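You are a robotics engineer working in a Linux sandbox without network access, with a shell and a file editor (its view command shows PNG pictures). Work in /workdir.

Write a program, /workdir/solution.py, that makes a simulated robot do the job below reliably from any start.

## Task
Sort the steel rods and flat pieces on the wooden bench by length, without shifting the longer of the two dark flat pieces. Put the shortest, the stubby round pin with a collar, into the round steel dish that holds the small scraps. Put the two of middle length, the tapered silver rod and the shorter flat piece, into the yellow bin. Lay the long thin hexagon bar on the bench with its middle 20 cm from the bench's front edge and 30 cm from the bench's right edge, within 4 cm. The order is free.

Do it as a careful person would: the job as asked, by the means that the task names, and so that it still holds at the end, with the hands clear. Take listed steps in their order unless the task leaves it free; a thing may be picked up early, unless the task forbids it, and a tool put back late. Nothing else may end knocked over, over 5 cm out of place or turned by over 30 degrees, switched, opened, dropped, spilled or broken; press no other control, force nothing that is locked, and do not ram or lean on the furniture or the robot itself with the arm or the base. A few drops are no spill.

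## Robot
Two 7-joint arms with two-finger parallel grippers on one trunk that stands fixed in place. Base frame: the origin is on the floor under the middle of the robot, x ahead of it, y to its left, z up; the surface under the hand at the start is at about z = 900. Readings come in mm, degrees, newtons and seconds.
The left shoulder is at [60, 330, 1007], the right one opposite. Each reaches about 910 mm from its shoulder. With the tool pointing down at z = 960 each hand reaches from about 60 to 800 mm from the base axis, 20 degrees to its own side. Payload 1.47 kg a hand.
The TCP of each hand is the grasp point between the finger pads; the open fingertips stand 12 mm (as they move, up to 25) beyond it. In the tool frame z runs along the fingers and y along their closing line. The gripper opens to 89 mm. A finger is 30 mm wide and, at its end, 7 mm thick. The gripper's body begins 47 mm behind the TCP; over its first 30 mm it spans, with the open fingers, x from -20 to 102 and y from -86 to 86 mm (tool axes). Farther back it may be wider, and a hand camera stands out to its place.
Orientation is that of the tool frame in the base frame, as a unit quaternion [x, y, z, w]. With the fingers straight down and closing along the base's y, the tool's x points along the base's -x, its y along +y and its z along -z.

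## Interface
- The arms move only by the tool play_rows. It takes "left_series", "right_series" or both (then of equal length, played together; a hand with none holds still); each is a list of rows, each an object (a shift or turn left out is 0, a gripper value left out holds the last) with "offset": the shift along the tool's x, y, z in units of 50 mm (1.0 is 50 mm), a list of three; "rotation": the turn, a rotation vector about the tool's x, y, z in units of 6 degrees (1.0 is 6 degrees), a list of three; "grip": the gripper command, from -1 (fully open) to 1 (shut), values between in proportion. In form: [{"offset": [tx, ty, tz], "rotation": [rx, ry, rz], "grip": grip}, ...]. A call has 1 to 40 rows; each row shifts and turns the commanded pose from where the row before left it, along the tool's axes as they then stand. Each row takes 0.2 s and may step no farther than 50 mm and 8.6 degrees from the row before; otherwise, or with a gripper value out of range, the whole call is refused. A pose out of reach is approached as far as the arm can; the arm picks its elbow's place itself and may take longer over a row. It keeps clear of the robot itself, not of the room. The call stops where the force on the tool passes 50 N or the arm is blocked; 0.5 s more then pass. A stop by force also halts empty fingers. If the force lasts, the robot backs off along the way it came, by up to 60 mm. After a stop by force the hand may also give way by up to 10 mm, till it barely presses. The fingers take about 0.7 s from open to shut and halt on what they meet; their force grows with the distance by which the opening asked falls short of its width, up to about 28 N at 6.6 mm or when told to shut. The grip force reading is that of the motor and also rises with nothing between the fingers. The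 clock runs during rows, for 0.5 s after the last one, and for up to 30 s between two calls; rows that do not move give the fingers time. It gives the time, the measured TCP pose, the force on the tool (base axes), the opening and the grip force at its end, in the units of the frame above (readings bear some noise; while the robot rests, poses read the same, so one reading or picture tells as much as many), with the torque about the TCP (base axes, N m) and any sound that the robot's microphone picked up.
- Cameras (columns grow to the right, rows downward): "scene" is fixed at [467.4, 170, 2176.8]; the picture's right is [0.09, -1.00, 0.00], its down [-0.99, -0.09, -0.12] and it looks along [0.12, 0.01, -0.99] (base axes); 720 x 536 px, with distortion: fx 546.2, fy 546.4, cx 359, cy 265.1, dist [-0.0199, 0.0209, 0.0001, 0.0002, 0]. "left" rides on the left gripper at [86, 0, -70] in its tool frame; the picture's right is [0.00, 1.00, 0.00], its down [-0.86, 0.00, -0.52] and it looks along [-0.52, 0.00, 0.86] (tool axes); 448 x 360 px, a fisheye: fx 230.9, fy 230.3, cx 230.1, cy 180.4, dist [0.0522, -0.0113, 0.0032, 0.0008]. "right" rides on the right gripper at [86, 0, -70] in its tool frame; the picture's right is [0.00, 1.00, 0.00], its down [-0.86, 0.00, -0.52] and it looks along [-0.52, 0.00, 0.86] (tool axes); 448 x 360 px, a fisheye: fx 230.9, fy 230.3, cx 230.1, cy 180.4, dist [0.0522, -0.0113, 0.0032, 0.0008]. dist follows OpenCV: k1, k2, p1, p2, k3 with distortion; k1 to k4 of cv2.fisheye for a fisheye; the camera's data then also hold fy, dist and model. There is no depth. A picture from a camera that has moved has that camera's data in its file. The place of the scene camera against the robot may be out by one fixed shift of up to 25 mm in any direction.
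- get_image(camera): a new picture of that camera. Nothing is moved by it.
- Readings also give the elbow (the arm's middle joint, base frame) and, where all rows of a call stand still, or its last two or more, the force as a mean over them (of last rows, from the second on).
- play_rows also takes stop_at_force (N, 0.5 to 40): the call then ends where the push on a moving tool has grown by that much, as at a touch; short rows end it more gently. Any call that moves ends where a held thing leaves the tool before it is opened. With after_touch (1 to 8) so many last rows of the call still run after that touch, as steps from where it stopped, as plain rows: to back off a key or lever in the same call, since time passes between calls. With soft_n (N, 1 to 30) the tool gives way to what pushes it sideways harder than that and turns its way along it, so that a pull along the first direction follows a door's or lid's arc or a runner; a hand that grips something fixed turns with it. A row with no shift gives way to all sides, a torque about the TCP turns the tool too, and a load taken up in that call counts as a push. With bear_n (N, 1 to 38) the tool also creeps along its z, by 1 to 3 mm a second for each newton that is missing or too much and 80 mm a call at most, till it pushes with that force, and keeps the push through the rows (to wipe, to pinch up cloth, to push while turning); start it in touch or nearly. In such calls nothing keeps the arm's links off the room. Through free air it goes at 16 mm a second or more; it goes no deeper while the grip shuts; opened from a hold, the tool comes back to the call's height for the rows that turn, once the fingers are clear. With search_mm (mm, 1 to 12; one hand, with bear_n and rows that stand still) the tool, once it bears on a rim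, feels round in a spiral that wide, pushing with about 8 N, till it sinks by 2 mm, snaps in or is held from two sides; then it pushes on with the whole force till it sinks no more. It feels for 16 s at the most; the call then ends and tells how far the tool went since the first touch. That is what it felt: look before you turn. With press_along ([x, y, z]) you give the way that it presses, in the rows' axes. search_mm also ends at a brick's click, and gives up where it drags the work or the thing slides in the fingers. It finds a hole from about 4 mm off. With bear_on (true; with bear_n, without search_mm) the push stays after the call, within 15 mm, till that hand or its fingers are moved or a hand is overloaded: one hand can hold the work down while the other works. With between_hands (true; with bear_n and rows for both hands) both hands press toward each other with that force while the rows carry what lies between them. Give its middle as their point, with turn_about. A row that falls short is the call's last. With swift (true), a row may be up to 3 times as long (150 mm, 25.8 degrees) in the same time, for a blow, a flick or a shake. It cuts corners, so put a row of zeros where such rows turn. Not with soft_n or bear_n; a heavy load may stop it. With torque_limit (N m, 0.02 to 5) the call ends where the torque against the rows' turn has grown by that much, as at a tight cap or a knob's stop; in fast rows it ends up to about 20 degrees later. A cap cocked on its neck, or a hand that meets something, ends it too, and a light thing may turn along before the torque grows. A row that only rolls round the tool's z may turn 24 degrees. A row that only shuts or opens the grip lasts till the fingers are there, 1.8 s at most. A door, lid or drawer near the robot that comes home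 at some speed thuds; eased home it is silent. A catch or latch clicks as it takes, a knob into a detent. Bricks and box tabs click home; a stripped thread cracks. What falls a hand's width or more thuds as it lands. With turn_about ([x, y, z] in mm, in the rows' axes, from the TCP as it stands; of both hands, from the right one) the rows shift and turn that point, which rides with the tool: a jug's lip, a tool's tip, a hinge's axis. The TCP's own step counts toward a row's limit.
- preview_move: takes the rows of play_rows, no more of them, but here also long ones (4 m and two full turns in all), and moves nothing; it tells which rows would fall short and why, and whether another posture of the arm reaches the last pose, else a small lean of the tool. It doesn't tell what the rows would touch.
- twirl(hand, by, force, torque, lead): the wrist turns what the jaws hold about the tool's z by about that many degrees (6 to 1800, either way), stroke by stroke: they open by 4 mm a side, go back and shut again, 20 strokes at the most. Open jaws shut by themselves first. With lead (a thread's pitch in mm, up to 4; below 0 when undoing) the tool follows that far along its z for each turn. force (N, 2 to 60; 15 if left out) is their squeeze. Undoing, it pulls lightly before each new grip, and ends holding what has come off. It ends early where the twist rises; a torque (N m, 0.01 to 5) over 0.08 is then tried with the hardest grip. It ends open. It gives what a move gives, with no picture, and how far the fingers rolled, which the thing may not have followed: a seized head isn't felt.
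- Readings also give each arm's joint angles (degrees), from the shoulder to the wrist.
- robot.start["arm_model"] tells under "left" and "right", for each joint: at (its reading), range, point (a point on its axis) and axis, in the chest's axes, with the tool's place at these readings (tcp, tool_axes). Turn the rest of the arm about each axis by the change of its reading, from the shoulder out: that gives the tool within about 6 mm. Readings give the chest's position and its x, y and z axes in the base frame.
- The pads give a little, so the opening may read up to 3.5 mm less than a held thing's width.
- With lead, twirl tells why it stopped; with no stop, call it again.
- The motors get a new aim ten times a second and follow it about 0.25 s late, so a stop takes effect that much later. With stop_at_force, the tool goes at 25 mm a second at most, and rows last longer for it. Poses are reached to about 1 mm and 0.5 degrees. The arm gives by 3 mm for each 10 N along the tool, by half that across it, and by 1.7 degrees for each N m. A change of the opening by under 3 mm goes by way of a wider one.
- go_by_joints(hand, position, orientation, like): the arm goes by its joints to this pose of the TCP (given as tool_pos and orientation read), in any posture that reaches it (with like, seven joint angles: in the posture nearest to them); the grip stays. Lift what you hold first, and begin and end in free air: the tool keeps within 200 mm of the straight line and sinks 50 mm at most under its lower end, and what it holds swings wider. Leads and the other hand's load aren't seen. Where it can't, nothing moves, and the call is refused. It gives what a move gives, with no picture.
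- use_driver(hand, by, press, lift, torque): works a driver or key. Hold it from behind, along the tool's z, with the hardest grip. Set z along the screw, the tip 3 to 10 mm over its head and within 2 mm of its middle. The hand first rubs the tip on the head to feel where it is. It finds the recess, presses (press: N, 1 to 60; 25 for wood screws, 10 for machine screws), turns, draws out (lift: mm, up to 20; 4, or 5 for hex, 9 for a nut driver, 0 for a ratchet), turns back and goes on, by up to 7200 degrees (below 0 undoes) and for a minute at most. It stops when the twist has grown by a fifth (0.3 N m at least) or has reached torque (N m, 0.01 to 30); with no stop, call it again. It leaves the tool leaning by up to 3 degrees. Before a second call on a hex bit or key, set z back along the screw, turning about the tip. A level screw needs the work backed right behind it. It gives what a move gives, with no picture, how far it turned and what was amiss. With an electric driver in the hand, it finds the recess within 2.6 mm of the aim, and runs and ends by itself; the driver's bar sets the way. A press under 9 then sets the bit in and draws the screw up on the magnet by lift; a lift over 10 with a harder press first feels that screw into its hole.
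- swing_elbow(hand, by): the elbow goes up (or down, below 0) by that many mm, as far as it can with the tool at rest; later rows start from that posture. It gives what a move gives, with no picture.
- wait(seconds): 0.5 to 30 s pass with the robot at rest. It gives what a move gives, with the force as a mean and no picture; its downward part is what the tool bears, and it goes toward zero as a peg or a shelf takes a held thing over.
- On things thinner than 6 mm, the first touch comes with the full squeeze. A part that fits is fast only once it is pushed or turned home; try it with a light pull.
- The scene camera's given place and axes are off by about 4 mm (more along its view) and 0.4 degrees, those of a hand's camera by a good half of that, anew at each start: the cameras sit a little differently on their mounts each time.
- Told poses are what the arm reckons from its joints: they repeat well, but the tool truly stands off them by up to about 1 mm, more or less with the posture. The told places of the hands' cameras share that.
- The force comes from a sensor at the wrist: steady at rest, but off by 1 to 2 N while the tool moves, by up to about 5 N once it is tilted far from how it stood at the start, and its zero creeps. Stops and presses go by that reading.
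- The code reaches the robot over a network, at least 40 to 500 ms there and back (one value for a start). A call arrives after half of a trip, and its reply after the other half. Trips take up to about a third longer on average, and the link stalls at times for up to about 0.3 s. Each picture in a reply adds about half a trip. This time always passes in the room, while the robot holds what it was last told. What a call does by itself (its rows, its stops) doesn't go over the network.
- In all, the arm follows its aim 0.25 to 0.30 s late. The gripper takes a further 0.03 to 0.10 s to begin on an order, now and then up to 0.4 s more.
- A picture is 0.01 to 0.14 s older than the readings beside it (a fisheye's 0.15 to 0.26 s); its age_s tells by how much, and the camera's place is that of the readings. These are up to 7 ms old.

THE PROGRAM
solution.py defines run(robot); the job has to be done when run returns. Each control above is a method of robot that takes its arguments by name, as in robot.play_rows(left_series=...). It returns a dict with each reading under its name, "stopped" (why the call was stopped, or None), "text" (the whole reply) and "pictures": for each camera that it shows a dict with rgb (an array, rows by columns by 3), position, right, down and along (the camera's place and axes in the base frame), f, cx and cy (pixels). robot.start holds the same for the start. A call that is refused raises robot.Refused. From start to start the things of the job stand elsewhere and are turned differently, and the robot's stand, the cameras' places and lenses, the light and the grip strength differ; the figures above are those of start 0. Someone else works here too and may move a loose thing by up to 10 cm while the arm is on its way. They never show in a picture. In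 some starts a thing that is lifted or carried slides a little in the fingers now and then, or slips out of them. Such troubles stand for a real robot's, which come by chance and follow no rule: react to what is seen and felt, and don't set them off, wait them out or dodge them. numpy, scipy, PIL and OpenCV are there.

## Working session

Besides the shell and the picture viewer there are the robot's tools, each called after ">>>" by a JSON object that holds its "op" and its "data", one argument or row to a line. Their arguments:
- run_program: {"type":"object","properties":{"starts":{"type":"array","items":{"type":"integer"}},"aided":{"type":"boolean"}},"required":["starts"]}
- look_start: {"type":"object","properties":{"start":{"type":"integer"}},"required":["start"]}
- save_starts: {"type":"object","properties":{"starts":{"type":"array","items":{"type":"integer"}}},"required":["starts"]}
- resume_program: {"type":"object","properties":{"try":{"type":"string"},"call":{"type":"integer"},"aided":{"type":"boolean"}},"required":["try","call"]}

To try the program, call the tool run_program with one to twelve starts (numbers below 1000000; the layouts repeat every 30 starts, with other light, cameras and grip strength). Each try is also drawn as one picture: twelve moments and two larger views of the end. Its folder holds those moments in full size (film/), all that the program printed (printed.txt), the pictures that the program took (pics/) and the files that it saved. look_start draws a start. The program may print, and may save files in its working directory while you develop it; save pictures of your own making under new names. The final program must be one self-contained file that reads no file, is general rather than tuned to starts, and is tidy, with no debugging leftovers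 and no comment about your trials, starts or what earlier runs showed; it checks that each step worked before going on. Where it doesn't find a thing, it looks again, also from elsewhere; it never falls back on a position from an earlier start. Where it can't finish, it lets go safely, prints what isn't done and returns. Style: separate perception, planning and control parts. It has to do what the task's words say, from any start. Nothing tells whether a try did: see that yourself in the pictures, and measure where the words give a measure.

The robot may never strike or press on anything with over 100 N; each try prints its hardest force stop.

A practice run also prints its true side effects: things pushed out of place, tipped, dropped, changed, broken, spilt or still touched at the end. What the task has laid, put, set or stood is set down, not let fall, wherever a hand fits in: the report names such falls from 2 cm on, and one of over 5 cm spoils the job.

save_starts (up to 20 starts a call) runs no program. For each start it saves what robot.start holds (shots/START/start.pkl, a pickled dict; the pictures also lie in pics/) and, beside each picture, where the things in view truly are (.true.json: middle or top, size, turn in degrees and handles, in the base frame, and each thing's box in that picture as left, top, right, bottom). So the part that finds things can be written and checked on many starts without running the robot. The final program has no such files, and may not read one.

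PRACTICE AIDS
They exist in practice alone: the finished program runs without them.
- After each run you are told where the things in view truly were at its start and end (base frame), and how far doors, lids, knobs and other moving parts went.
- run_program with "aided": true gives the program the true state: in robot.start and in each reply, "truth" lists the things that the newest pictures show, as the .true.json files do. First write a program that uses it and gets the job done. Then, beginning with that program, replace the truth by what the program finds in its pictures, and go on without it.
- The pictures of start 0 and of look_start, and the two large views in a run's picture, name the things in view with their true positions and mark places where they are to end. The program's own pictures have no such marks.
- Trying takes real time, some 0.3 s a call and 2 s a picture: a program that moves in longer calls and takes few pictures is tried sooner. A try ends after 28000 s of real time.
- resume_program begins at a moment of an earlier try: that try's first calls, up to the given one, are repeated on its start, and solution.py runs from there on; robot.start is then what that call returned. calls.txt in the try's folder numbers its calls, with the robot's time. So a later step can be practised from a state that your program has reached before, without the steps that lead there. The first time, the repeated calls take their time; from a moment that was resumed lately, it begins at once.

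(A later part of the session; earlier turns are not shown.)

```bash
cd /workdir && ls -la . src dev runs v | head -120 && cat src/p0_model.py
```

```text
.:
total 40
drwxr-xr-x  9 agent agent 4096 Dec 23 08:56 .
drwxr-xr-x 22 root  root  4096 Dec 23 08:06 ..
drwxr-xr-x  3 agent agent 4096 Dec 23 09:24 dev
drwxr-xr-x  2 agent agent 4096 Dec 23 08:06 pics
drwxr-xr-x  5 agent agent 4096 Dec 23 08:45 runs
drwxr-xr-x 32 agent agent 4096 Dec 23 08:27 shots
-rw-r--r--  1 agent agent 1803 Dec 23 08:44 solution.py
drwxr-xr-x  2 agent agent 4096 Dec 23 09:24 src
drwxr-xr-x  3 agent agent 4096 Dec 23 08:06 start0
drwxr-xr-x  2 agent agent 4096 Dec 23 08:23 v

dev:
total 52
drwxr-xr-x 3 agent agent 4096 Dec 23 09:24 .
drwxr-xr-x 9 agent agent 4096 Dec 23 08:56 ..
drwxr-xr-x 2 agent agent 4096 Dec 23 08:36 __pycache__
-rw-r--r-- 1 agent agent 2574 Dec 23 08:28 base.py
-rw-r--r-- 1 agent agent 1641 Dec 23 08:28 ex1.py
-rw-r--r-- 1 agent agent 1771 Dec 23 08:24 geo.py
-rw-r--r-- 1 agent agent 1687 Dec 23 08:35 kin.py
-rw-r--r-- 1 agent agent  308 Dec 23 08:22 mont.py
-rw-r--r-- 1 agent agent 1562 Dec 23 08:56 offline.py
-rw-r--r-- 1 agent agent  893 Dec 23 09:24 plantest.py
-rw-r--r-- 1 agent agent 1227 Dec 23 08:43 rect.py
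-rw-r--r-- 1 agent agent  423 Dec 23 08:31 show.py
-rw-r--r-- 1 agent agent  839 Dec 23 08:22 tab.py

runs:
total 20
drwxr-xr-x 5 agent agent 4096 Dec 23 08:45 .
drwxr-xr-x 9 agent agent 4096 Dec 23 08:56 ..
drwxr-xr-x 4 agent agent 4096 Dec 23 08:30 003_start12
drwxr-xr-x 4 agent agent 4096 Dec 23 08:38 004_start2
drwxr-xr-x 4 agent agent 4096 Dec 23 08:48 005_start2

src:
total 40
drwxr-xr-x 2 agent agent  4096 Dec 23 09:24 .
drwxr-xr-x 9 agent agent  4096 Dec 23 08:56 ..
-rw-r--r-- 1 agent agent  9163 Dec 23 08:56 p0_model.py
-rw-r--r-- 1 agent agent 19497 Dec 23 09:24 p2_plan.py

v:
total 12816
drwxr-xr-x 2 agent agent    4096 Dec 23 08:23 .
drwxr-xr-x 9 agent agent    4096 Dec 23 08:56 ..
-rw-r--r-- 1 agent agent 1784582 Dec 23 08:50 a.png
-rw-r--r-- 1 agent agent 2302749 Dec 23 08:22 m0.png
-rw-r--r-- 1 agent agent 2253292 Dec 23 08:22 m12.png
-rw-r--r-- 1 agent agent 2292573 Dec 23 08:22 m16.png
-rw-r--r-- 1 agent agent 2298125 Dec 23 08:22 m4.png
-rw-r--r-- 1 agent agent 2167072 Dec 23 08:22 m8.png
"""Sort the steel pieces on the bench by length.

The collared pin is stood in the scrap dish, the tapered rod and the shorter flat
piece are laid in the yellow bin, and the hexagon bar is laid at its measured place.

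Parts: geometry and shapes, perception, planning, control, the job.
Units are millimetres, degrees and newtons; poses are 4 x 4 matrices in the base frame.
"""
from collections import namedtuple
from itertools import product

import cv2
import numpy as np
from scipy import ndimage
from scipy.spatial.transform import Rotation

# ======================================================================================
# Geometry and shapes
# ======================================================================================

X, Y, Z = np.eye(3)
BENCH_Z = 900.0
BENCH_DEPTH, BENCH_LENGTH = 650.0, 1500.0
BAR_FROM_FRONT, BAR_FROM_RIGHT, BAR_TOLERANCE = 200.0, 300.0, 40.0
BIN_FLOOR, BIN_RIM, BIN_INNER_END = 4.0, 125.0, 112.0
DISH_FLOOR, DISH_RIM = 14.0, 42.0

PIN, ROD, SHORT_FLAT, HEX_BAR = "collared pin", "tapered rod", "shorter flat piece", "hexagon bar"
LONG_FLAT, BIN, DISH = "longer flat piece", "yellow bin", "scrap dish"


def shift(vector):
    pose = np.eye(4)
    pose[:3, 3] = vector
    return pose


def turn(axis, degrees):
    pose = np.eye(4)
    pose[:3, :3] = Rotation.from_rotvec(np.radians(degrees) * np.asarray(axis)).as_matrix()
    return pose


def inverse(pose):
    return np.linalg.inv(pose)


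def carry(pose, points):
    """Points of a local frame, in the frame that the pose (or stack of poses) is given in."""
    return points @ np.swapaxes(pose[..., :3, :3], -1, -2) + pose[..., None, :3, 3]


def unit(vectors):
    return vectors / np.maximum(np.linalg.norm(vectors, axis=-1, keepdims=True), 1e-9)


def bearing(vector):
    return np.degrees(np.arctan2(vector[..., 1], vector[..., 0]))


def wrapped(degrees):
    return (degrees + 180.0) % 360.0 - 180.0


def apart(a, b):
    """Distance and angle between two poses."""
    angle = Rotation.from_matrix(a[:3, :3].T @ b[:3, :3]).magnitude()
    return np.linalg.norm(a[:3, 3] - b[:3, 3]), np.degrees(angle)


def between(a, b, share):
    pose = a.copy()
    step = Rotation.from_matrix(a[:3, :3].T @ b[:3, :3]).as_rotvec()
    pose[:3, :3] = a[:3, :3] @ Rotation.from_rotvec(share * step).as_matrix()
    pose[:3, 3] += share * (b[:3, 3] - a[:3, 3])
    return pose


def line(a, b, count):
    return np.array([between(a, b, share) for share in np.linspace(0, 1, count)])


def tool_pose(position, heading, tilt=0.0):
    """Fingers down, camera toward the heading; a tilt swings the fingers toward it."""
    return shift(position) @ turn(Z, heading) @ turn(Y, -tilt) @ turn(X, 180)


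class Shape:
    """A solid made of blocks (x0, x1, y0, y1, z0, z1) and rings round z (r0, r1, z0, z1)."""

    def __init__(self, blocks=(), rings=()):
        self.blocks = np.array(blocks, float).reshape(-1, 3, 2)
        self.rings = np.array(rings, float).reshape(-1, 2, 2)
        hulls = list(self.blocks) + [[(-r, r), (-r, r), z] for (_, r), z in self.rings]
        self.low, self.high = np.min(hulls, axis=(0, 2)), np.max(hulls, axis=(0, 2))

    def distance(self, points):
        """Signed distance of points given in the shape's own frame."""
        polar = np.stack([np.hypot(points[:, 0], points[:, 1]), points[:, 2]], axis=1)
        nearest = np.full(len(points), np.inf)
        for parts, where in ((self.blocks, points), (self.rings, polar)):
            for part in parts:
                gap = np.maximum(part[:, 0] - where, where - part[:, 1])
                outside = np.linalg.norm(np.maximum(gap, 0), axis=1)
                nearest = np.minimum(nearest, outside + np.minimum(gap.max(axis=1), 0))
        return nearest

    def skin(self, spacing=16.0):
        """Points along the edges of all parts."""
        points = []
        for (x0, x1), ys, zs in self.blocks:
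            points += product(np.linspace(x0, x1, int((x1 - x0) / spacing) + 2), ys, zs)
        for (_, r), (z0, z1) in self.rings:
            heights = np.linspace(z0, z1, int((z1 - z0) / spacing) + 2)
            for z, angle in product(heights, np.radians(np.arange(0, 360, 45))):
                points.append((r * np.cos(angle), r * np.sin(angle), z))
        return np.array(points)


# Bars have their origin in the middle and x along them, the rod's x points to its tip.
# Pin, dish and bin have their origin under the middle, the bin's x points to its open front.
SHAPES = {
    PIN: Shape(rings=[(0, 22, 0, 8), (0, 12.5, 8, 88), (0, 18, 88, 108)]),
    ROD: Shape([(-90, -20, -16, 16, -14, 14), (-20, 90, -6, 6, -6, 6)]),
    SHORT_FLAT: Shape([(-110, 110, -15, 15, -5, 5)]),
    LONG_FLAT: Shape([(-150, 150, -22.5, 22.5, -4, 4)]),
    HEX_BAR: Shape([(-180, 180, -11, 11, -9.5, 9.5)]),
    DISH: Shape(rings=[(62, 75, 0, DISH_RIM)]),
    BIN: Shape([(-117, 115, 71, 75, 0, BIN_RIM), (-117, 115, -75, -71, 0, BIN_RIM),
                (-117, -BIN_INNER_END, -75, 75, 0, BIN_RIM), (BIN_INNER_END, 117, -75, 75, 0, 72),
                (BIN_INNER_END, 115, 60, 75, 0, BIN_RIM), (BIN_INNER_END, 115, -75, -60, 0, BIN_RIM)]),
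}
# Wall, shelf and peg hooks, from the front right corner of the bench top.
FIXTURES = Shape([(BENCH_DEPTH, 800, -500, 2000, -100, 1200), (515, 700, 420, 970, 262, 295),
                  (515, 700, -100, 1600, 370, 1200)])

Piece = namedtuple("Piece", "width weight centre")    # grip width, weight, centre of mass
PIECES = {
    PIN: Piece(25.0, 5.2, 55.0 * Z),
    SHORT_FLAT: Piece(30.0, 5.1, 0.0 * X),
    ROD: Piece(32.0, 4.4, -42.0 * X),
    HEX_BAR: Piece(22.0, 8.7, 0.0 * X),
}

FULL_OPENING = 88.8
FINGER_HALF_WIDTH = 15.0
FINGERS, LINKAGE, BODY, LINKS, LOAD = range(5)


def fingertip(opening):
    """How far the fingertips stand beyond the TCP; they ride on 55 mm links."""
    return np.sqrt(55.0 ** 2 - (opening / 2 - 8.9) ** 2) - 30.0


def hand_spheres(opening):
    """The gripper as rows of x, y, z, radius and group, in the tool frame."""
    tip, pad = fingertip(opening), opening / 2
    root = np.array([pad + 8, tip - 46])
    knuckle = np.array([46.5 + 0.41 * opening, -38 - 0.2 * opening - 0.0018 * opening ** 2])
    half = [(x, pad + 3.5, tip - z, 3.5, FINGERS) for x, z in product((-11.5, -4, 4, 11.5), (3.5, 9))]
    half += [(x, pad + 6, tip - z, 6, FINGERS) for x, z in product((-10, 0, 10), (17, 26, 35))]
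    half += [(x, *(root + share * (knuckle - root)), 8 - 2 * share, LINKAGE)
             for x, share in product((-5, 5), (0, 0.33, 0.67, 1))]
    half += [(0, knuckle[0] - 10, knuckle[1] - 13, 8, LINKAGE)]
    half += [(x, y, -57, 10, LINKAGE) for x, y in product((-17, 17), (8, 25, 42))]
    half += [(0, 26, -75, 27, LINKAGE), (0, 18, -105, 34, LINKAGE), (0, 16, -135, 38, BODY)]
    middle = [(-44, 0, -98, 21, BODY), (-44, 0, -112, 21, BODY), (94, 0, -84, 20, BODY),
              (70, 0, -102, 8, BODY), (52, 0, -115, 8, BODY),
              (0, 0, -175, 50, BODY), (0, 0, -215, 45, BODY), (0, 0, -255, 48, BODY)]
    return np.array(half + [(x, -y, *rest) for x, y, *rest in half] + middle, float)


class Layout:
    """What is known of the bench: its corner, the things on it and any other clutter."""

    def __init__(self):
        self.corner = None      # front right corner of the bench top
        self.poses = {}
        self.clutter = None     # (origin, cell size, grid of distances)

    def distance(self, points, without=(), horizon=70.0):
        """Distance of points from everything but the bench top, up to the horizon."""
        flat = points.reshape(-1, 3)
        nearest = np.full(len(flat), horizon)
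        solids = [(SHAPES[name], pose) for name, pose in self.poses.items() if name not in without]
        if self.corner is not None:
            solids.append((FIXTURES, shift(self.corner)))
        for shape, pose in solids:
            local = (flat - pose[:3, 3]) @ pose[:3, :3]
            near = np.all((local > shape.low - horizon) & (local < shape.high + horizon), axis=1)
            nearest[near] = np.minimum(nearest[near], shape.distance(local[near]))
        if self.clutter is not None:
            origin, cell, grid = self.clutter
            where = ((flat - origin) / cell).T
            nearest = np.minimum(nearest, ndimage.map_coordinates(grid, where, order=1, cval=horizon))
        return nearest.reshape(points.shape[:-1])

    def bar_place(self):
        return self.corner + (BAR_FROM_FRONT, BAR_FROM_RIGHT, 0.0)

    def inside(self, name, container):
        """Whether a piece is known to lie within the walls of the bin or the dish."""
        if name not in self.poses or container not in self.poses:
            return False
        x, y, z = (inverse(self.poses[container]) @ self.poses[name])[:3, 3]
        if container == DISH:
            return np.hypot(x, y) < 62 and z < DISH_RIM
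        return abs(x) < BIN_INNER_END and abs(y) < 71 and z < BIN_RIM

    def sorted(self, name):
        if name == HEX_BAR:
            return name in self.poses and np.linalg.norm(
                self.poses[name][:2, 3] - self.bar_place()[:2]) < BAR_TOLERANCE / 2
        return self.inside(name, DISH if name == PIN else BIN)
```

```bash
cd /workdir && cat src/p2_plan.py
```

```text
# ======================================================================================
# Planning
# ======================================================================================

WANTED_ROOM = np.array([8.0, 15.0, 20.0, 35.0, 8.0])    # by group of spheres
TRAVEL_ROOM = 30.0
NUDGE_LEAN, NUDGE_BACK, NUDGE_OUT = 8.0, 7.0, 4.0

Load = namedtuple("Load", "name hold width")            # hold: the piece's pose in the tool frame
Grasp = namedtuple("Grasp", "hover tool opening load cost")
Placing = namedtuple("Placing", "path cost")            # tool poses from hovering to resting
Plan = namedtuple("Plan", "side grasp final cost")      # final: goal, not a stop on the way


class Arm:
    """Joint model of one arm. It works with the elbow up, the third joint at zero."""

    LINK_RADII = np.array([60, 60, 60, 62, 60, 52, 46, 44, 48, 48], float)

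    def __init__(self, start, side):
        model = start["arm_model"][side]
        chest = shift(start["chest position"])
        chest[:3, :3] = np.array(start["chest axes"]).T
        self.reference = np.array(model["at"])
        self.points = carry(chest, np.array(model["point"]))
        self.axes = unit(np.array(model["axis"]) @ chest[:3, :3].T)
        tool = shift(model["tcp"])
        tool[:3, :3] = Rotation.from_matrix(np.array(model["tool_axes"]).T).as_matrix()
        self.tool = chest @ tool
        self.shoulder = self.points[0]
        self.sense = np.sign(self.axes[0, 2])

    def chain(self, joints):
        """Tool poses, joint points and joint axes for rows of joint angles."""
        moved = np.tile(np.eye(4), (len(joints), 1, 1))
        points, axes = [], []
        for point, axis, angle in zip(self.points, self.axes, np.radians(joints - self.reference).T):
            points.append(moved[:, :3, :3] @ point + moved[:, :3, 3])
            axes.append(moved[:, :3, :3] @ axis)
            cross = np.cross(np.eye(3), axis)
            step = np.tile(np.eye(4), (len(joints), 1, 1))
            step[:, :3, :3] += (np.sin(angle)[:, None, None] * cross
                                + (1 - np.cos(angle))[:, None, None] * (cross @ cross))
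            step[:, :3, 3] = point - step[:, :3, :3] @ point
            moved = moved @ step
        return moved @ self.tool, np.stack(points, axis=1), np.stack(axes, axis=1)

    def solve(self, tools):
        """Joint angles for tool poses, and whether each is reached well within the limits."""
        azimuth = bearing(tools[:, :3, 3] - 245 * tools[:, :3, 2] - self.shoulder)
        joints = np.tile([0.0, 10, 0, 85, 0, 60, 0], (len(tools), 1))
        joints[:, 0] = self.sense * azimuth
        joints[:, 6] = -self.sense * wrapped(bearing(tools[:, :3, 1]) + 90 - azimuth)
        free, busy = [0, 1, 3, 4, 5, 6], np.arange(len(tools))
        for _ in range(25):
            reached, points, axes = self.chain(joints[busy])
            twist = Rotation.from_matrix(tools[busy, :3, :3] @ reached[:, :3, :3].transpose(0, 2, 1))
            error = np.hstack([tools[busy, :3, 3] - reached[:, :3, 3], 200 * twist.as_rotvec()])
            columns = np.dstack([np.cross(axes, reached[:, None, :3, 3] - points), 200 * axes])[:, free]
            step = np.linalg.solve(columns @ columns.transpose(0, 2, 1) + 9 * np.eye(6),
                                   columns @ error[..., None])[..., 0]
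            step = np.degrees(step) / np.maximum(1, np.abs(step).max(axis=1, keepdims=True) / 0.4)
            joints[np.ix_(busy, free)] += step
            busy = busy[np.linalg.norm(error, axis=1) > 0.1]
            if not len(busy):
                break
        joints[:, 6] = wrapped(joints[:, 6])
        good = np.all((joints > [-130, -100, -1, 36, -85, -15, -160])
                      & (joints < [130, 95, 1, 165, 85, 165, 160]), axis=1)
        good[busy] = False
        return joints, good

    def links(self, joints):
        """Centres of the spheres that cover the arm from the shoulder to the wrist."""
        tools, points, _ = self.chain(joints)
        shoulder, upper, elbow, wrist = (points[:, i] for i in (1, 2, 3, 4))
        behind = tools[:, :3, 3] - 235 * tools[:, :3, 2]
        centres = [shoulder + share * (upper - shoulder) for share in (0.3, 0.6, 0.9)]
        centres += [elbow + share * (wrist - elbow) for share in (0, 0.2, 0.4, 0.6, 0.8, 1)]
        return np.stack(centres + [(wrist + behind) / 2], axis=1)


class Planner:
    """Chooses grasps, placings and routes that keep the arms clear of the layout."""

    def __init__(self, arms, layout):
        self.arms, self.layout = arms, layout

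    # ---- clearance -------------------------------------------------------------------

    def room(self, side, tools, joints, opening, load=None, without=(), touching=False):
        """Clearance of each group of spheres at each pose; touching frees fingers and load
        from the bench top."""
        spheres = hand_spheres(opening)
        if load is not None:
            skin = carry(load.hold, SHAPES[load.name].skin())
            spheres = np.vstack([spheres, np.c_[skin, np.zeros(len(skin)), np.full(len(skin), LOAD)]])
            without = (load.name, *without)
        arm = self.arms[side]
        centres = np.hstack([carry(tools, spheres[:, :3]), arm.links(joints)])
        radii = np.r_[spheres[:, 3], arm.LINK_RADII]
        groups = np.r_[spheres[:, 4], np.full(len(arm.LINK_RADII), LINKS)]
        height = centres[..., 2] - BENCH_Z
        if touching:
            height[:, (groups == FINGERS) | (groups == LOAD)] = np.inf
        gaps = np.minimum(self.layout.distance(centres, without, horizon=100.0), height) - radii
        return np.stack([gaps[:, groups == group].min(axis=1, initial=99.0) for group in range(5)], axis=1)

    def rate(self, side, paths, opening, load=None, without=()):
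        """Cost of each of several equally long tool paths; infinite if it cannot be done."""
        paths = np.asarray(paths)
        count, length = paths.shape[:2]
        joints, good = self.arms[side].solve(paths.reshape(-1, 4, 4))
        joints = joints.reshape(count, length, 7)
        good = good.reshape(count, length).all(axis=1) & (np.ptp(joints[..., 6], axis=1) < 90)
        costs = np.full(count, np.inf)
        if good.any():
            joints = joints[good]
            room = self.room(side, paths[good].reshape(-1, 4, 4), joints.reshape(-1, 7),
                             opening, load, without, touching=True)
            room = room.reshape(-1, length, 5).min(axis=1)
            strain = np.stack([(np.abs(joints[..., 6]) - 135) / 25, (55 - joints[..., 3]) / 19,
                               (np.abs(joints[..., 4]) - 25) / 40], axis=-1).max(axis=1)
            cost = 4 * (np.clip(1 - room / WANTED_ROOM, 0, None) ** 2).sum(axis=1)
            cost += (np.clip(strain, 0, None) ** 2).sum(axis=1)
            costs[good] = np.where(room.min(axis=1) > 0, cost, np.inf)
        return costs

    # ---- grasps ----------------------------------------------------------------------

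    def standing_pin_grasps(self, side):
        """Round the shaft, under the head, or by the head itself, from any side."""
        foot = self.layout.poses[PIN][:3, 3]
        outward = bearing(foot - self.arms[side].shoulder)
        styles = [(tilt, 0, 58, 25.0, 0.0) for tilt in (55, 60, 65)]
        styles += [(50, -3, 57, 25.0, 0.0), (45, -7, 58, 25.0, 0.1), (40, -10, 58, 25.0, 0.3)]
        styles += [(tilt, -5 * np.sin(np.radians(tilt)), 95 + 5 * np.cos(np.radians(tilt)), 36.0, 1.0)
                   for tilt in (0, 20, 35, 45, 55, 62)]
        for tilt, ahead, height, width, cost in styles:
            relative = tool_pose((ahead, 0, height), 0, tilt)
            for swing in (0, -12, 12, -25, 25, -40, 40, -55, 55) + (-90, 90) * (tilt == 0):
                tool = shift(foot) @ turn(Z, outward + swing) @ relative
                for hover in (tool @ shift(-80 * Z), shift(75 * Z) @ tool @ shift(-25 * Z)):
                    yield Grasp(hover, tool, 58.0, Load(PIN, inverse(relative), width),
                                cost + (swing / 60) ** 2)

    def lying_grasps(self, name):
        """From above, across the piece, near its centre of mass; the tool may lean along it."""
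        pose, piece = self.layout.poses[name], PIECES[name]
        axis = pose[:3, 2] if name == PIN else pose[:3, 0]
        centre = carry(pose, piece.centre[None])[0]
        if name == PIN:
            styles = [(1, tilt, offset, 0.0) for tilt, offset in ((-30, -3), (-38, -6), (-45, -8))]
            styles += [(flip, 0, -5, 0.5) for flip in (1, -1)]
        else:
            offsets = {SHORT_FLAT: (13, -13), ROD: (0, -8), HEX_BAR: (0,)}[name]
            styles = [(flip, tilt, offset, (tilt / 22) ** 2)
                      for flip, tilt, offset in product((1, -1), (0, 7, -7, 14, -14, 22, -22), offsets)]
        under = {PIN: 16.0, SHORT_FLAT: 6.0, ROD: 9.0, HEX_BAR: 8.0}[name]
        for (flip, tilt, offset, cost), gap in product(styles, (13.0, 7.0)):
            point = centre + offset * axis
            lean = np.radians(abs(tilt))
            lowest = max(point[2] - under, BENCH_Z + 2.0)
            height = lowest + fingertip(piece.width) * np.cos(lean) + FINGER_HALF_WIDTH * np.sin(lean)
            tool = tool_pose(point, bearing(flip * axis), tilt)
            tool = tool @ shift(-Z * (height - point[2]) / np.cos(lean))
            if name == SHORT_FLAT and flip * offset < 0:
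                cost += 1.5     # the end under the camera would be out of its view
            if name == ROD:
                cost += 0.3 * (flip < 0) + 0.2 * (offset != 0)
            hover = shift(65 * Z) @ tool
            yield Grasp(hover, tool, piece.width + 2 * gap,
                        Load(name, inverse(tool) @ pose, piece.width), cost)

    def grasps(self, side, name):
        """The possible grasps of a piece where it lies, the best first."""
        standing = name == PIN and self.layout.poses[PIN][2, 2] > 0.7
        options = list(self.standing_pin_grasps(side) if standing else self.lying_grasps(name))
        rated = []
        for opening in {grasp.opening for grasp in options}:
            batch = [grasp for grasp in options if grasp.opening == opening]
            paths = [[*line(grasp.hover, grasp.tool, 4), shift(40 * Z) @ grasp.tool] for grasp in batch]
            rated += [grasp._replace(cost=grasp.cost + cost)
                      for grasp, cost in zip(batch, self.rate(side, paths, opening)) if np.isfinite(cost)]
        return sorted(rated, key=lambda grasp: grasp.cost)

    # ---- placings --------------------------------------------------------------------

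    def bin_paths(self, load):
        """Poses of a piece on its way into the bin. The flat piece is nearly as long as the
        bin, so it goes in one end first and is levelled inside."""
        frame = self.layout.poses[BIN]
        other = ROD if load.name == SHORT_FLAT else SHORT_FLAT
        floor = BIN_FLOOR + self.layout.inside(other, BIN) * 2 * SHAPES[other].high[2]
        end, half = SHAPES[load.name].high[[0, 2]]
        for facing in (0, 180):
            if load.name == ROD:
                for along in (0, -8, 8):
                    heights = np.linspace(BIN_RIM + 22, floor, 5) + half
                    yield [frame @ shift((along, 0, z)) @ turn(Z, facing) for z in heights], abs(along) / 40
                continue
            for sense, slope in product((-1, 1), (20, 14)):
                foot = shift((-sense * end, 0, half)) @ turn(Z, facing)
                stages = [(BIN_RIM + 20, 7, slope), (floor + 60, 7, slope), (floor + 14, 1.5, slope),
                          (floor + 8, 1.5, slope / 2), (floor + 8, 2, 0), (floor, 2, 0)]
                path = []
                for z, gap, angle in stages:
                    gap += 2 * half * np.sin(np.radians(angle))
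                    corner = shift((sense * (BIN_INNER_END - gap), 0, z)) @ turn(Y, sense * angle)
                    path.append(frame @ corner @ foot)
                yield path, 0.4 * (sense > 0) + 0.5 * (slope < 20)

    def upright_pin(self, side, load, foot, swing):
        """Pose of the held pin standing at a place, with the tool pointing outward."""
        fingers = load.hold[2, :3] + 0.01 * load.hold[0, :3]
        return shift(foot) @ turn(Z, bearing(foot - self.arms[side].shoulder) + swing - bearing(fingers))

    def dish_paths(self, side, load):
        foot = self.layout.poses[DISH][:3, 3] + DISH_FLOOR * Z
        for swing in (0, -8, 8, -16, 16, -25, 25):
            rest = self.upright_pin(side, load, foot, swing)
            yield [shift(z * Z) @ rest for z in (DISH_RIM - DISH_FLOOR + 16, 20, 0)], (swing / 25) ** 2

    def nudges(self, load, resting):
        """Pairs of tool poses: the pin, leaning a little, goes out from the middle of the dish
        and pushes scraps aside with the low edge of its collar."""
        foot = (resting @ load.hold)[:3, 3]
        lean_of_tool = np.hypot(resting[0, 2], resting[1, 2])
        pairs = []
        for ahead, aside in np.array([(1, 1), (-1, -1), (1, -1), (-1, 1)]) * NUDGE_LEAN / np.sqrt(2):
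            tool = resting @ turn(Y, -ahead) @ turn(Z, aside / max(lean_of_tool, 0.4))
            pin = tool @ load.hold
            tool = shift(foot - pin[:3, 3]) @ tool
            way = unit(pin[:3, 2] * (1, 1, 0))
            pairs.append((shift(-NUDGE_BACK * way) @ tool, shift(NUDGE_OUT * way) @ tool))
        return pairs

    def bench_paths(self, side, load, spots):
        """Poses of a piece that is set down on the bench top at one of the spots."""
        for spot, cost in spots:
            if load.name == PIN and abs(load.hold[2, 2]) > 0.2:
                rests = [self.upright_pin(side, load, spot, 0)]
            elif load.name == PIN:
                rests = [shift(spot + 21 * Z) @ turn(Z, yaw) @ turn(Y, 90) @ shift(-55 * Z)
                         @ turn(Z, 180 - bearing(-load.hold[2, :3])) for yaw in range(0, 360, 45)]
            else:
                middle = shift(spot + SHAPES[load.name].high[2] * Z)
                rests = [middle @ turn(Z, yaw) for yaw in range(0, 360, 15 if len(spots) == 1 else 90)]
            for rest in rests:
                x, y, _ = (carry(rest, SHAPES[load.name].skin()) - self.layout.corner).T
                if x.min() > 10 and y.min() > 10:
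                    yield [shift(z * Z) @ rest for z in (45, 20, 0)], cost + 0.3 * (x.min() < 40)

    def free_spots(self, load):
        """Open places of the bench top that both arms reach, the roomiest first."""
        grid = np.array([(x, y, BENCH_Z) for x in np.arange(self.layout.corner[0] + 70, 620, 35)
                         for y in np.arange(-280, 300, 35)])
        room = self.layout.distance(grid + 10 * Z, without=(load.name,), horizon=150.0)
        reach = np.max([np.linalg.norm((grid - arm.shoulder)[:, :2], axis=1) for arm in self.arms.values()], axis=0)
        costs = (1 - room / 150) * 3 + np.clip(reach - 560, 0, None) / 40
        return [(grid[i], costs[i]) for i in np.argsort(costs)[:24]]

    def placing(self, side, load, final=True):
        """The best way to put a held piece at its goal, or else down at a free spot."""
        without = ()
        if not final:
            options = self.bench_paths(side, load, self.free_spots(load))
        elif load.name == HEX_BAR:
            options = self.bench_paths(side, load, [(self.layout.bar_place(), 0.0)])
        elif load.name == PIN:
            options = self.dish_paths(side, load)
        else:
            options = self.bin_paths(load)
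            without = [name for name in PIECES if self.layout.inside(name, BIN)]
        options = [(np.array(path) @ inverse(load.hold), cost) for path, cost in options]
        if not options:
            return None
        paths = [list(path) for path, _ in options]
        if final and load.name == PIN:
            paths = [path + [shift(8 * Z) @ out for _, out in self.nudges(load, path[-1])] for path in paths]
        costs = self.rate(side, paths, load.width, load, without) + [cost for _, cost in options]
        best = int(np.argmin(costs))
        return Placing(options[best][0], costs[best]) if np.isfinite(costs[best]) else None

    def plan(self, name, sides=("left", "right")):
        """The best hand and grasp to take a piece to its goal, or else to a free spot."""
        grasps = {side: self.grasps(side, name) for side in sides}
        for final in (True, False):
            best = None
            for side in sides:
                placings = {}
                for grasp in grasps[side]:
                    if best is not None and (grasp.cost >= best.cost or not final):
                        break
                    key = grasp.load.hold.round(2).tobytes()
                    if key not in placings:
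                        placings[key] = self.placing(side, grasp.load, final)
                    if placings[key] and (best is None or grasp.cost + placings[key].cost < best.cost):
                        best = Plan(side, grasp, final, grasp.cost + placings[key].cost)
            if best is not None:
                return best
        return None

    # ---- routes ----------------------------------------------------------------------

    def exits(self, side, tool, opening, load):
        """Short straight ways up and inward from a pose: (length, room, poses, last joints)."""
        arm = self.arms[side]
        inward = unit((arm.shoulder - tool[:3, 3]) * (1, 1, 0))
        found = []
        for up, back in product((0, 35, 70, 120, 180), (0, 50, 130)):
            poses = line(tool, shift(up * Z + back * inward) @ tool, 6)
            joints, good = arm.solve(poses)
            if good[1:].all() or up + back == 0:
                room = self.room(side, poses, joints, opening, load).min(axis=1)
                found.append((np.hypot(up, back), room, poses, joints[-1]))
        return found

    def route(self, side, start, wrist, goal, opening, load=None):
        """Tool poses from start to goal: out, across by the joints, and in. The wrist angle
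        tells which way round the hand may turn."""
        arm = self.arms[side]
        if not arm.solve(goal[None])[1][0]:
            return None
        outs, ins = (self.exits(side, end, opening, load) for end in (start, goal))
        wanted = min(TRAVEL_ROOM, outs[0][1][0] - 2, ins[0][1][0] - 2)
        best, best_room = None, min(wanted, 4.0)
        for out, into in sorted(product(outs, ins), key=lambda pair: pair[0][0] + pair[1][0]):
            room = min(out[1].min(), into[1].min())
            if room <= best_room and room < wanted:
                continue
            first = out[3].copy()
            first[6] = wrist + wrapped(first[6] - wrist)
            count = int(np.abs(into[3] - first).max() / 3) + 4
            joints = np.linspace(first, into[3], count)
            poses = arm.chain(joints)[0]
            poses[0], poses[-1] = out[2][-1], into[2][-1]
            across = self.room(side, poses, joints, opening, load).min(axis=1)
            away = np.minimum(*(np.linalg.norm(poses[:, :3, 3] - end[:3, 3], axis=1) for end in (start, goal)))
            shortfall = np.minimum(wanted + away / 5, TRAVEL_ROOM) - across
            room = min(room, wanted - shortfall.max())
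            if room >= wanted:
                return [out[2], poses, into[2][::-1]]
            if room > best_room:
                best, best_room = [out[2], poses, into[2][::-1]], room
        return best
```

```bash
cd /workdir && for f in dev/base.py dev/geo.py dev/offline.py dev/plantest.py dev/rect.py dev/show.py dev/tab.py dev/mont.py solution.py; do echo "=== $f"; cat $f; done
```

```text
=== dev/base.py
import numpy as np, cv2, pickle, time, os
from scipy.spatial.transform import Rotation as Rot

def tool_frame(yaw, tilt=0.0, heading=0.0):
    """tool down, tool x along base yaw; then leaned so that the fingers point toward heading"""
    c,s=np.cos(np.radians(yaw)),np.sin(np.radians(yaw))
    R=np.array([[c,s,0],[s,-c,0],[0,0,-1.]])
    h=np.radians(heading)
    return Rot.from_rotvec(np.radians(tilt)*np.array([np.sin(h),-np.cos(h),0])).as_matrix()@R

class Dev:
    def __init__(s,robot):
        s.r=robot; s.last=robot.start; s.n=0; s.log=[]
    def pose(s,h):
        return np.array(s.last[h+'_tool_pos'],float), Rot.from_quat(s.last[h+'_orientation']).as_matrix()
    def rows(s,h,p1,R1,step=45,turn=8,grip=None):
        p0,R0=s.pose(h)
        rv=Rot.from_matrix(R0.T@R1).as_rotvec()
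        n=int(max(1,np.ceil(np.linalg.norm(p1-p0)/step),np.ceil(np.degrees(np.linalg.norm(rv))/turn)))
        out=[]
        for i in range(n):
            Ri=R0@Rot.from_rotvec(rv*i/n).as_matrix()
            row={'offset':(Ri.T@(p1-p0)/n/50).tolist(),'rotation':(np.degrees(rv)/n/6).tolist()}
            if grip is not None: row['grip']=grip
            out.append(row)
        return out
    def play(s,h,rows,**k):
        s.last=s.r.play_rows(**{h+'_series':rows},**k); return s.last
    def move(s,h,p,R=None,step=45,turn=8,grip=None,**k):
        p=np.array(p,float)
        if R is None: R=s.pose(h)[1]
        s.play(h,s.rows(h,p,R,step,turn,grip),**k)
        q,Q=s.pose(h)
        print('move',h,p.round(0),'err',(q-p).round(1),round(float(np.degrees(Rot.from_matrix(Q.T@R).magnitude())),1),'t',s.last['t'],'stop',s.last['stopped'],'F',s.last[h+'_ft_force'],'w',s.last[h+'_width'],'q',s.last[h+'_joint angles'],list(s.last.get('pictures',{})))
    def goj(s,h,p,R,like=None):
        k={} if like is None else {'like':[float(v) for v in like]}
        try: s.last=s.r.go_by_joints(hand=h,position=[float(v) for v in p],orientation=Rot.from_matrix(R).as_quat().tolist(),**k)
        except s.r.Refused as e: print('refused',e); return False
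        print('goj',h,np.round(p),s.last[h+'_tool_pos'],'t',s.last['t'],s.last['stopped'],s.last[h+'_joint angles']); return True
    def grip(s,h,g):
        s.play(h,[{'grip':g}]); print('grip',g,s.last[h+'_width'],s.last[h+'_grip_force'],s.last['t'])
    def snap(s,cam,name):
        r=s.r.get_image(camera=cam); p=r['pictures'][cam]
        d={k:v for k,v in r.items() if k!='pictures'}; d['pic']=p; d['state']={k:v for k,v in s.last.items() if k!='pictures'}
        pickle.dump(d,open(f'{name}.pkl','wb')); return r
=== dev/geo.py
import numpy as np, cv2, pickle, json
def proj(p, X):
    X=np.asarray(X,float); R=np.array([p['right'],p['down'],p['along']],float)
    c=(X-np.asarray(p['position']))@R.T
    k=p['dist']
    if p['model']=='fisheye':
        r=np.hypot(c[...,0],c[...,1])+1e-9; th=np.arctan2(r,c[...,2]); t2=th*th
        d=th*(1+t2*(k[0]+t2*(k[1]+t2*(k[2]+t2*k[3]))))
        x=c[...,0]/r*d; y=c[...,1]/r*d
    else:
        a=c[...,0]/c[...,2]; b=c[...,1]/c[...,2]; r2=a*a+b*b
        g=1+r2*(k[0]+r2*(k[1]+r2*k[4]))
        x=a*g+2*k[2]*a*b+k[3]*(r2+2*a*a); y=b*g+k[2]*(r2+2*b*b)+2*k[3]*a*b
    return np.stack([p['cx']+p['f']*x,p['cy']+p['fy']*y],-1)
def ray(p,uv):
    uv=np.asarray(uv,float).reshape(-1,2)
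    K=np.array([[p['f'],0,p['cx']],[0,p['fy'],p['cy']],[0,0,1]]); k=np.array(p['dist'],float)
    if p['model']=='fisheye':
        x=(uv[:,0]-p['cx'])/p['f']; y=(uv[:,1]-p['cy'])/p['fy']; d=np.hypot(x,y)+1e-9; th=d.copy()
        for _ in range(10):
            t2=th*th; th=d/(1+t2*(k[0]+t2*(k[1]+t2*(k[2]+t2*k[3]))))
        c=np.stack([x/d*np.sin(th),y/d*np.sin(th),np.cos(th)],1)
    else:
        n=cv2.undistortPoints(uv.reshape(-1,1,2),K,k).reshape(-1,2); c=np.c_[n,np.ones(len(n))]; c/=np.linalg.norm(c,axis=1)[:,None]
    return c@np.array([p['right'],p['down'],p['along']],float)
def hit(p,uv,z):
    d=ray(p,uv); o=np.asarray(p['position'],float); return o+d*((z-o[2])/d[:,2])[:,None]
def tri(obs):
    A=np.zeros((3,3)); b=np.zeros(3); L=[]
    for p,uv,off in obs:
        d=ray(p,uv)[0]; o=np.asarray(p['position'])-np.asarray(off); M=np.eye(3)-np.outer(d,d); A+=M; b+=M@o; L.append((M,o))
    X=np.linalg.solve(A,b); return X,[round(float(np.linalg.norm(M@(X-o))),1) for M,o in L]
def start(s): return pickle.load(open(f'/workdir/shots/{s}/start.pkl','rb'))
=== dev/offline.py
import sys,time; sys.path.insert(0,'/workdir/dev')
from geo import start; from tab import truth
def load_src(*parts):
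    g={}
    for p in parts: exec(compile(open(f'/workdir/src/{p}.py').read(),p+'.py','exec'),g)
    return g
NAMES={'locating pin':'collared pin','drift pin':'tapered rod','sawn flat bar':'shorter flat piece','hexagon bar':'hexagon bar','flat bar':'longer flat piece','offcut bin':'yellow bin','scrap dish':'scrap dish'}
def true_pose(g,t):
    import numpy as np
    sh,tu,Z,Y=g['shift'],g['turn'],g['Z'],g['Y']; c=np.array(t['centre'],float); n=t['name']
    if n=='locating pin':
        if t['tilt']<30: return sh(c-55*Z)
        return sh(c)@tu(Z,t['yaw'])@tu(Y,90)@sh(-55*Z)
    if n=='scrap dish': return sh([c[0],c[1],900])
    if n=='offcut bin': return sh([c[0],c[1],900])@tu(Z,t['yaw']-90)
    return sh(c)@tu(Z,t['yaw'])@tu(Y,t['tilt'] if n=='sawn flat bar' else 0)
def true_clutter(g,corner):
    import numpy as np
    o=corner+(-100,-50,0); X,Y,Zz=np.meshgrid(*[np.arange(n)*10. for n in (80,165,26)],indexing='ij'); X=X-100; Y=Y-50
    D=np.full(X.shape,100.)
    for x,y,r,h in ((500,590,53,121),(510,1050,82,76),(500,390,65,145),(40,1370,110,130)):
        D=np.minimum(D,np.hypot(np.maximum(np.hypot(X-x,Y-y)-r,0),np.maximum(Zz-h,0)))
    return o,10.,D
def true_layout(g,T):
    import numpy as np
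    L=g['Layout'](); t=T['fitting bench top']['top']; L.corner=np.array([t[0]-325,t[1]-630,900.])
    for n,m in NAMES.items():
        if n in T: L.poses[m]=true_pose(g,T[n])
    L.clutter=true_clutter(g,L.corner); return L
=== dev/plantest.py
import sys; sys.path.insert(0,'/workdir/dev')
from offline import *; import numpy as np
np.set_printoptions(suppress=True,precision=0,linewidth=170)
g=load_src('p0_model','p2_plan'); globals().update(g)
for s in map(int,sys.argv[1:]) if len(sys.argv)>1 else range(30):
    d=start(s); arms={h:Arm(d,h) for h in ('left','right')}; L=true_layout(g,truth(s)); P=Planner(arms,L); out=[]; t=time.time()
    for n in (PIN,SHORT_FLAT,ROD,HEX_BAR):
        p=P.plan(n)
        if p is None: out.append(f'{n[:3]} NONE'); continue
        pl=P.placing(p.side,p.grasp.load,p.final); T=p.grasp.tool
        out.append(f"{n[:3]} {p.side[0]}{'' if p.final else ' RELAY'} g{p.grasp.cost:.1f} p{pl.cost:.1f} t{np.degrees(np.arccos(-T[2,2])):.0f} w{p.grasp.load.width:.0f}/{p.grasp.opening:.0f}")
        L.poses[n]=pl.path[-1]@p.grasp.load.hold
    print(s,' | '.join(out),f'{time.time()-t:.1f}s',flush=True)
=== dev/rect.py
import sys; sys.path.insert(0,'/workdir/dev')
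from geo import *; from mont import mont
from scipy.spatial.transform import Rotation as Rot
def load(d,n): return pickle.load(open(f'/workdir/runs/{d}/{n}.pkl','rb'))
def grid(p,o,ex,ey,xr,yr,sc=3,step=20,gain=1.8,label=''):
    xs=np.arange(xr[0],xr[1],1/sc); ys=np.arange(yr[0],yr[1],1/sc); X,Y=np.meshgrid(xs,ys)
    uv=proj(p,np.asarray(o)+X[...,None]*np.asarray(ex)+Y[...,None]*np.asarray(ey)).astype(np.float32)
    im=cv2.remap(np.ascontiguousarray(p['rgb'][...,::-1]),uv[...,0],uv[...,1],cv2.INTER_CUBIC)
    im=(255*(im/255.)**(1/gain)).astype(np.uint8); ov=im.copy()
    for x in range(int(np.ceil(xr[0]/step))*step,int(xr[1]),step):
        u=int((x-xr[0])*sc); cv2.line(ov,(u,0),(u,im.shape[0]),(255,255,0),1); cv2.putText(im,str(x),(u+1,10),0,0.35,(0,255,255),1);cv2.putText(ov,str(x),(u+1,10),0,0.35,(0,255,255),1)
    for y in range(int(np.ceil(yr[0]/step))*step,int(yr[1]),step):
        v=int((y-yr[0])*sc); cv2.line(ov,(0,v),(im.shape[1],v),(255,255,0),1); cv2.putText(im,str(y),(0,v-1),0,0.35,(0,255,255),1);cv2.putText(ov,str(y),(0,v-1),0,0.35,(0,255,255),1)
    im=cv2.addWeighted(im,.7,ov,.3,0); cv2.putText(im,label,(30,35),0,0.7,(0,255,0),2)
    return im
=== dev/show.py
import sys,pickle; sys.path.insert(0,'/workdir/dev')
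from mont import *
d=sys.argv[1]; sc=float(sys.argv[2]); cols=int(sys.argv[3]); ims=[]
for n in sys.argv[4:]:
    p=pickle.load(open(f'{d}/{n}.pkl','rb'))['pic']; i=cv2.resize(np.ascontiguousarray(p['rgb'][...,::-1]),None,fx=sc,fy=sc,interpolation=cv2.INTER_CUBIC); cv2.putText(i,n,(5,25),0,0.8,(0,255,0),2); ims.append(i)
cv2.imwrite('/workdir/v/a.png',mont(ims,cols))
=== dev/tab.py
import json,glob,pickle,sys,os
def truth(s):
    T={}
    for c in ('scene','left','right'):
        p=f'shots/{s}/pics/000_{c}.true.json'
        for t in json.load(open(p))['things']:
            T.setdefault(t['name'],t)
    return T
if __name__=='__main__':
    S=sorted(int(x) for x in os.listdir('shots'))
    names=sorted({n for s in S for n in truth(s)})
    for n in names:
        print(n)
        for s in S:
            t=truth(s).get(n)
            if t: print('  ',s,*[t[k] for k in ('centre','top','size','yaw','tilt','foot_top_z') if k in t])
    for s in S:
        d=pickle.load(open(f'shots/{s}/start.pkl','rb'))
        p=d['pictures']['scene']
        print(s,d['left_tool_pos'],d['right_tool_pos'],d['chest position'],p['position'],p['f'],p['rgb'].shape,d['pictures']['left']['f'],d['pictures']['left']['rgb'].shape)
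=== dev/mont.py
import cv2, numpy as np, sys
def mont(ims, cols):
    h=max(i.shape[0] for i in ims); w=max(i.shape[1] for i in ims)
    rows=(len(ims)+cols-1)//cols
    M=np.zeros((rows*h,cols*w,3),np.uint8)
    for k,i in enumerate(ims):
        r,c=divmod(k,cols); M[r*h:r*h+i.shape[0],c*w:c*w+i.shape[1]]=i
    return M
=== solution.py
import sys; sys.path.insert(0,'/workdir/dev')
from base import *; from kin import *
np.set_printoptions(suppress=True,precision=1,linewidth=150)
def run(robot):
    d=Dev(robot); K={h:Kin(robot.start,h) for h in ('left','right')}
    def go(h,p,R):
        q=upright(K[h],np.array(p,float),R,h); return d.goj(h,p,R,q)
    def tr(name,*ns):
        r=d.snap('left',name); r2=robot.get_image(camera='scene')
        T={t['name']:t for t in r['truth']+r2['truth']}
        print('   ',name,'tq',d.last['left_torque'],*[(n,T[n]['centre'],T[n]['yaw'],T[n]['tilt']) for n in ns if n in T])
    G=lambda w:1-2*w/88.8
    S,B,D,P='sawn flat bar','offcut bin','drift pin','locating pin'
    R=tool_frame(-90)
    d.move('right',[330,-400,1250]); go('left',[653,-3,1100],R); d.grip('left',G(55)); tr('s0',S)
    d.move('left',[653,-3,1000],R); tr('s1',S)
    d.move('left',[653,-3,929],R,step=15); tr('s2',S)
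    d.grip('left',1); tr('s3',S,'flat bar')
    d.move('left',[653,-3,960],R,step=10); tr('s4',S,'flat bar'); print(robot.wait(seconds=0.5)['text'][:200])
    d.move('left',[653,-3,1080],R,step=30); 
    R=tool_frame(-88); c=np.array([569,362,0.]); f=R[:,0]; s=R[:,1]; Z=np.array([0,0,1.])
    d.move('left',[500,100,1080],R,step=30);d.move('left',c+12*f+1080*Z,R,step=30); tr('b0',S,B)
    d.move('left',c+12*f+1010*Z,R,step=20,stop_at_force=3); tr('b1',S,B)
    d.move('left',c+12*f+932*Z,R,step=10,stop_at_force=3); tr('b2',S,B)
    if not d.last['stopped']:
        for a,b in ((10,0),(-10,0),(0,0),(0,10),(0,-10),(0,0)):
            d.move('left',c+(12+a)*f+b*s+932*Z,R,step=4); tr(f'b_{a}_{b}',S,B)
        d.move('left',d.pose('left')[0]-25*Z,R,step=2,stop_at_force=3); tr('b3',S,B)
        d.grip('left',G(37)); tr('b4',S,B)
        d.move('left',d.pose('left')[0]+170*Z,R,step=20); tr('b5',S,B)
```

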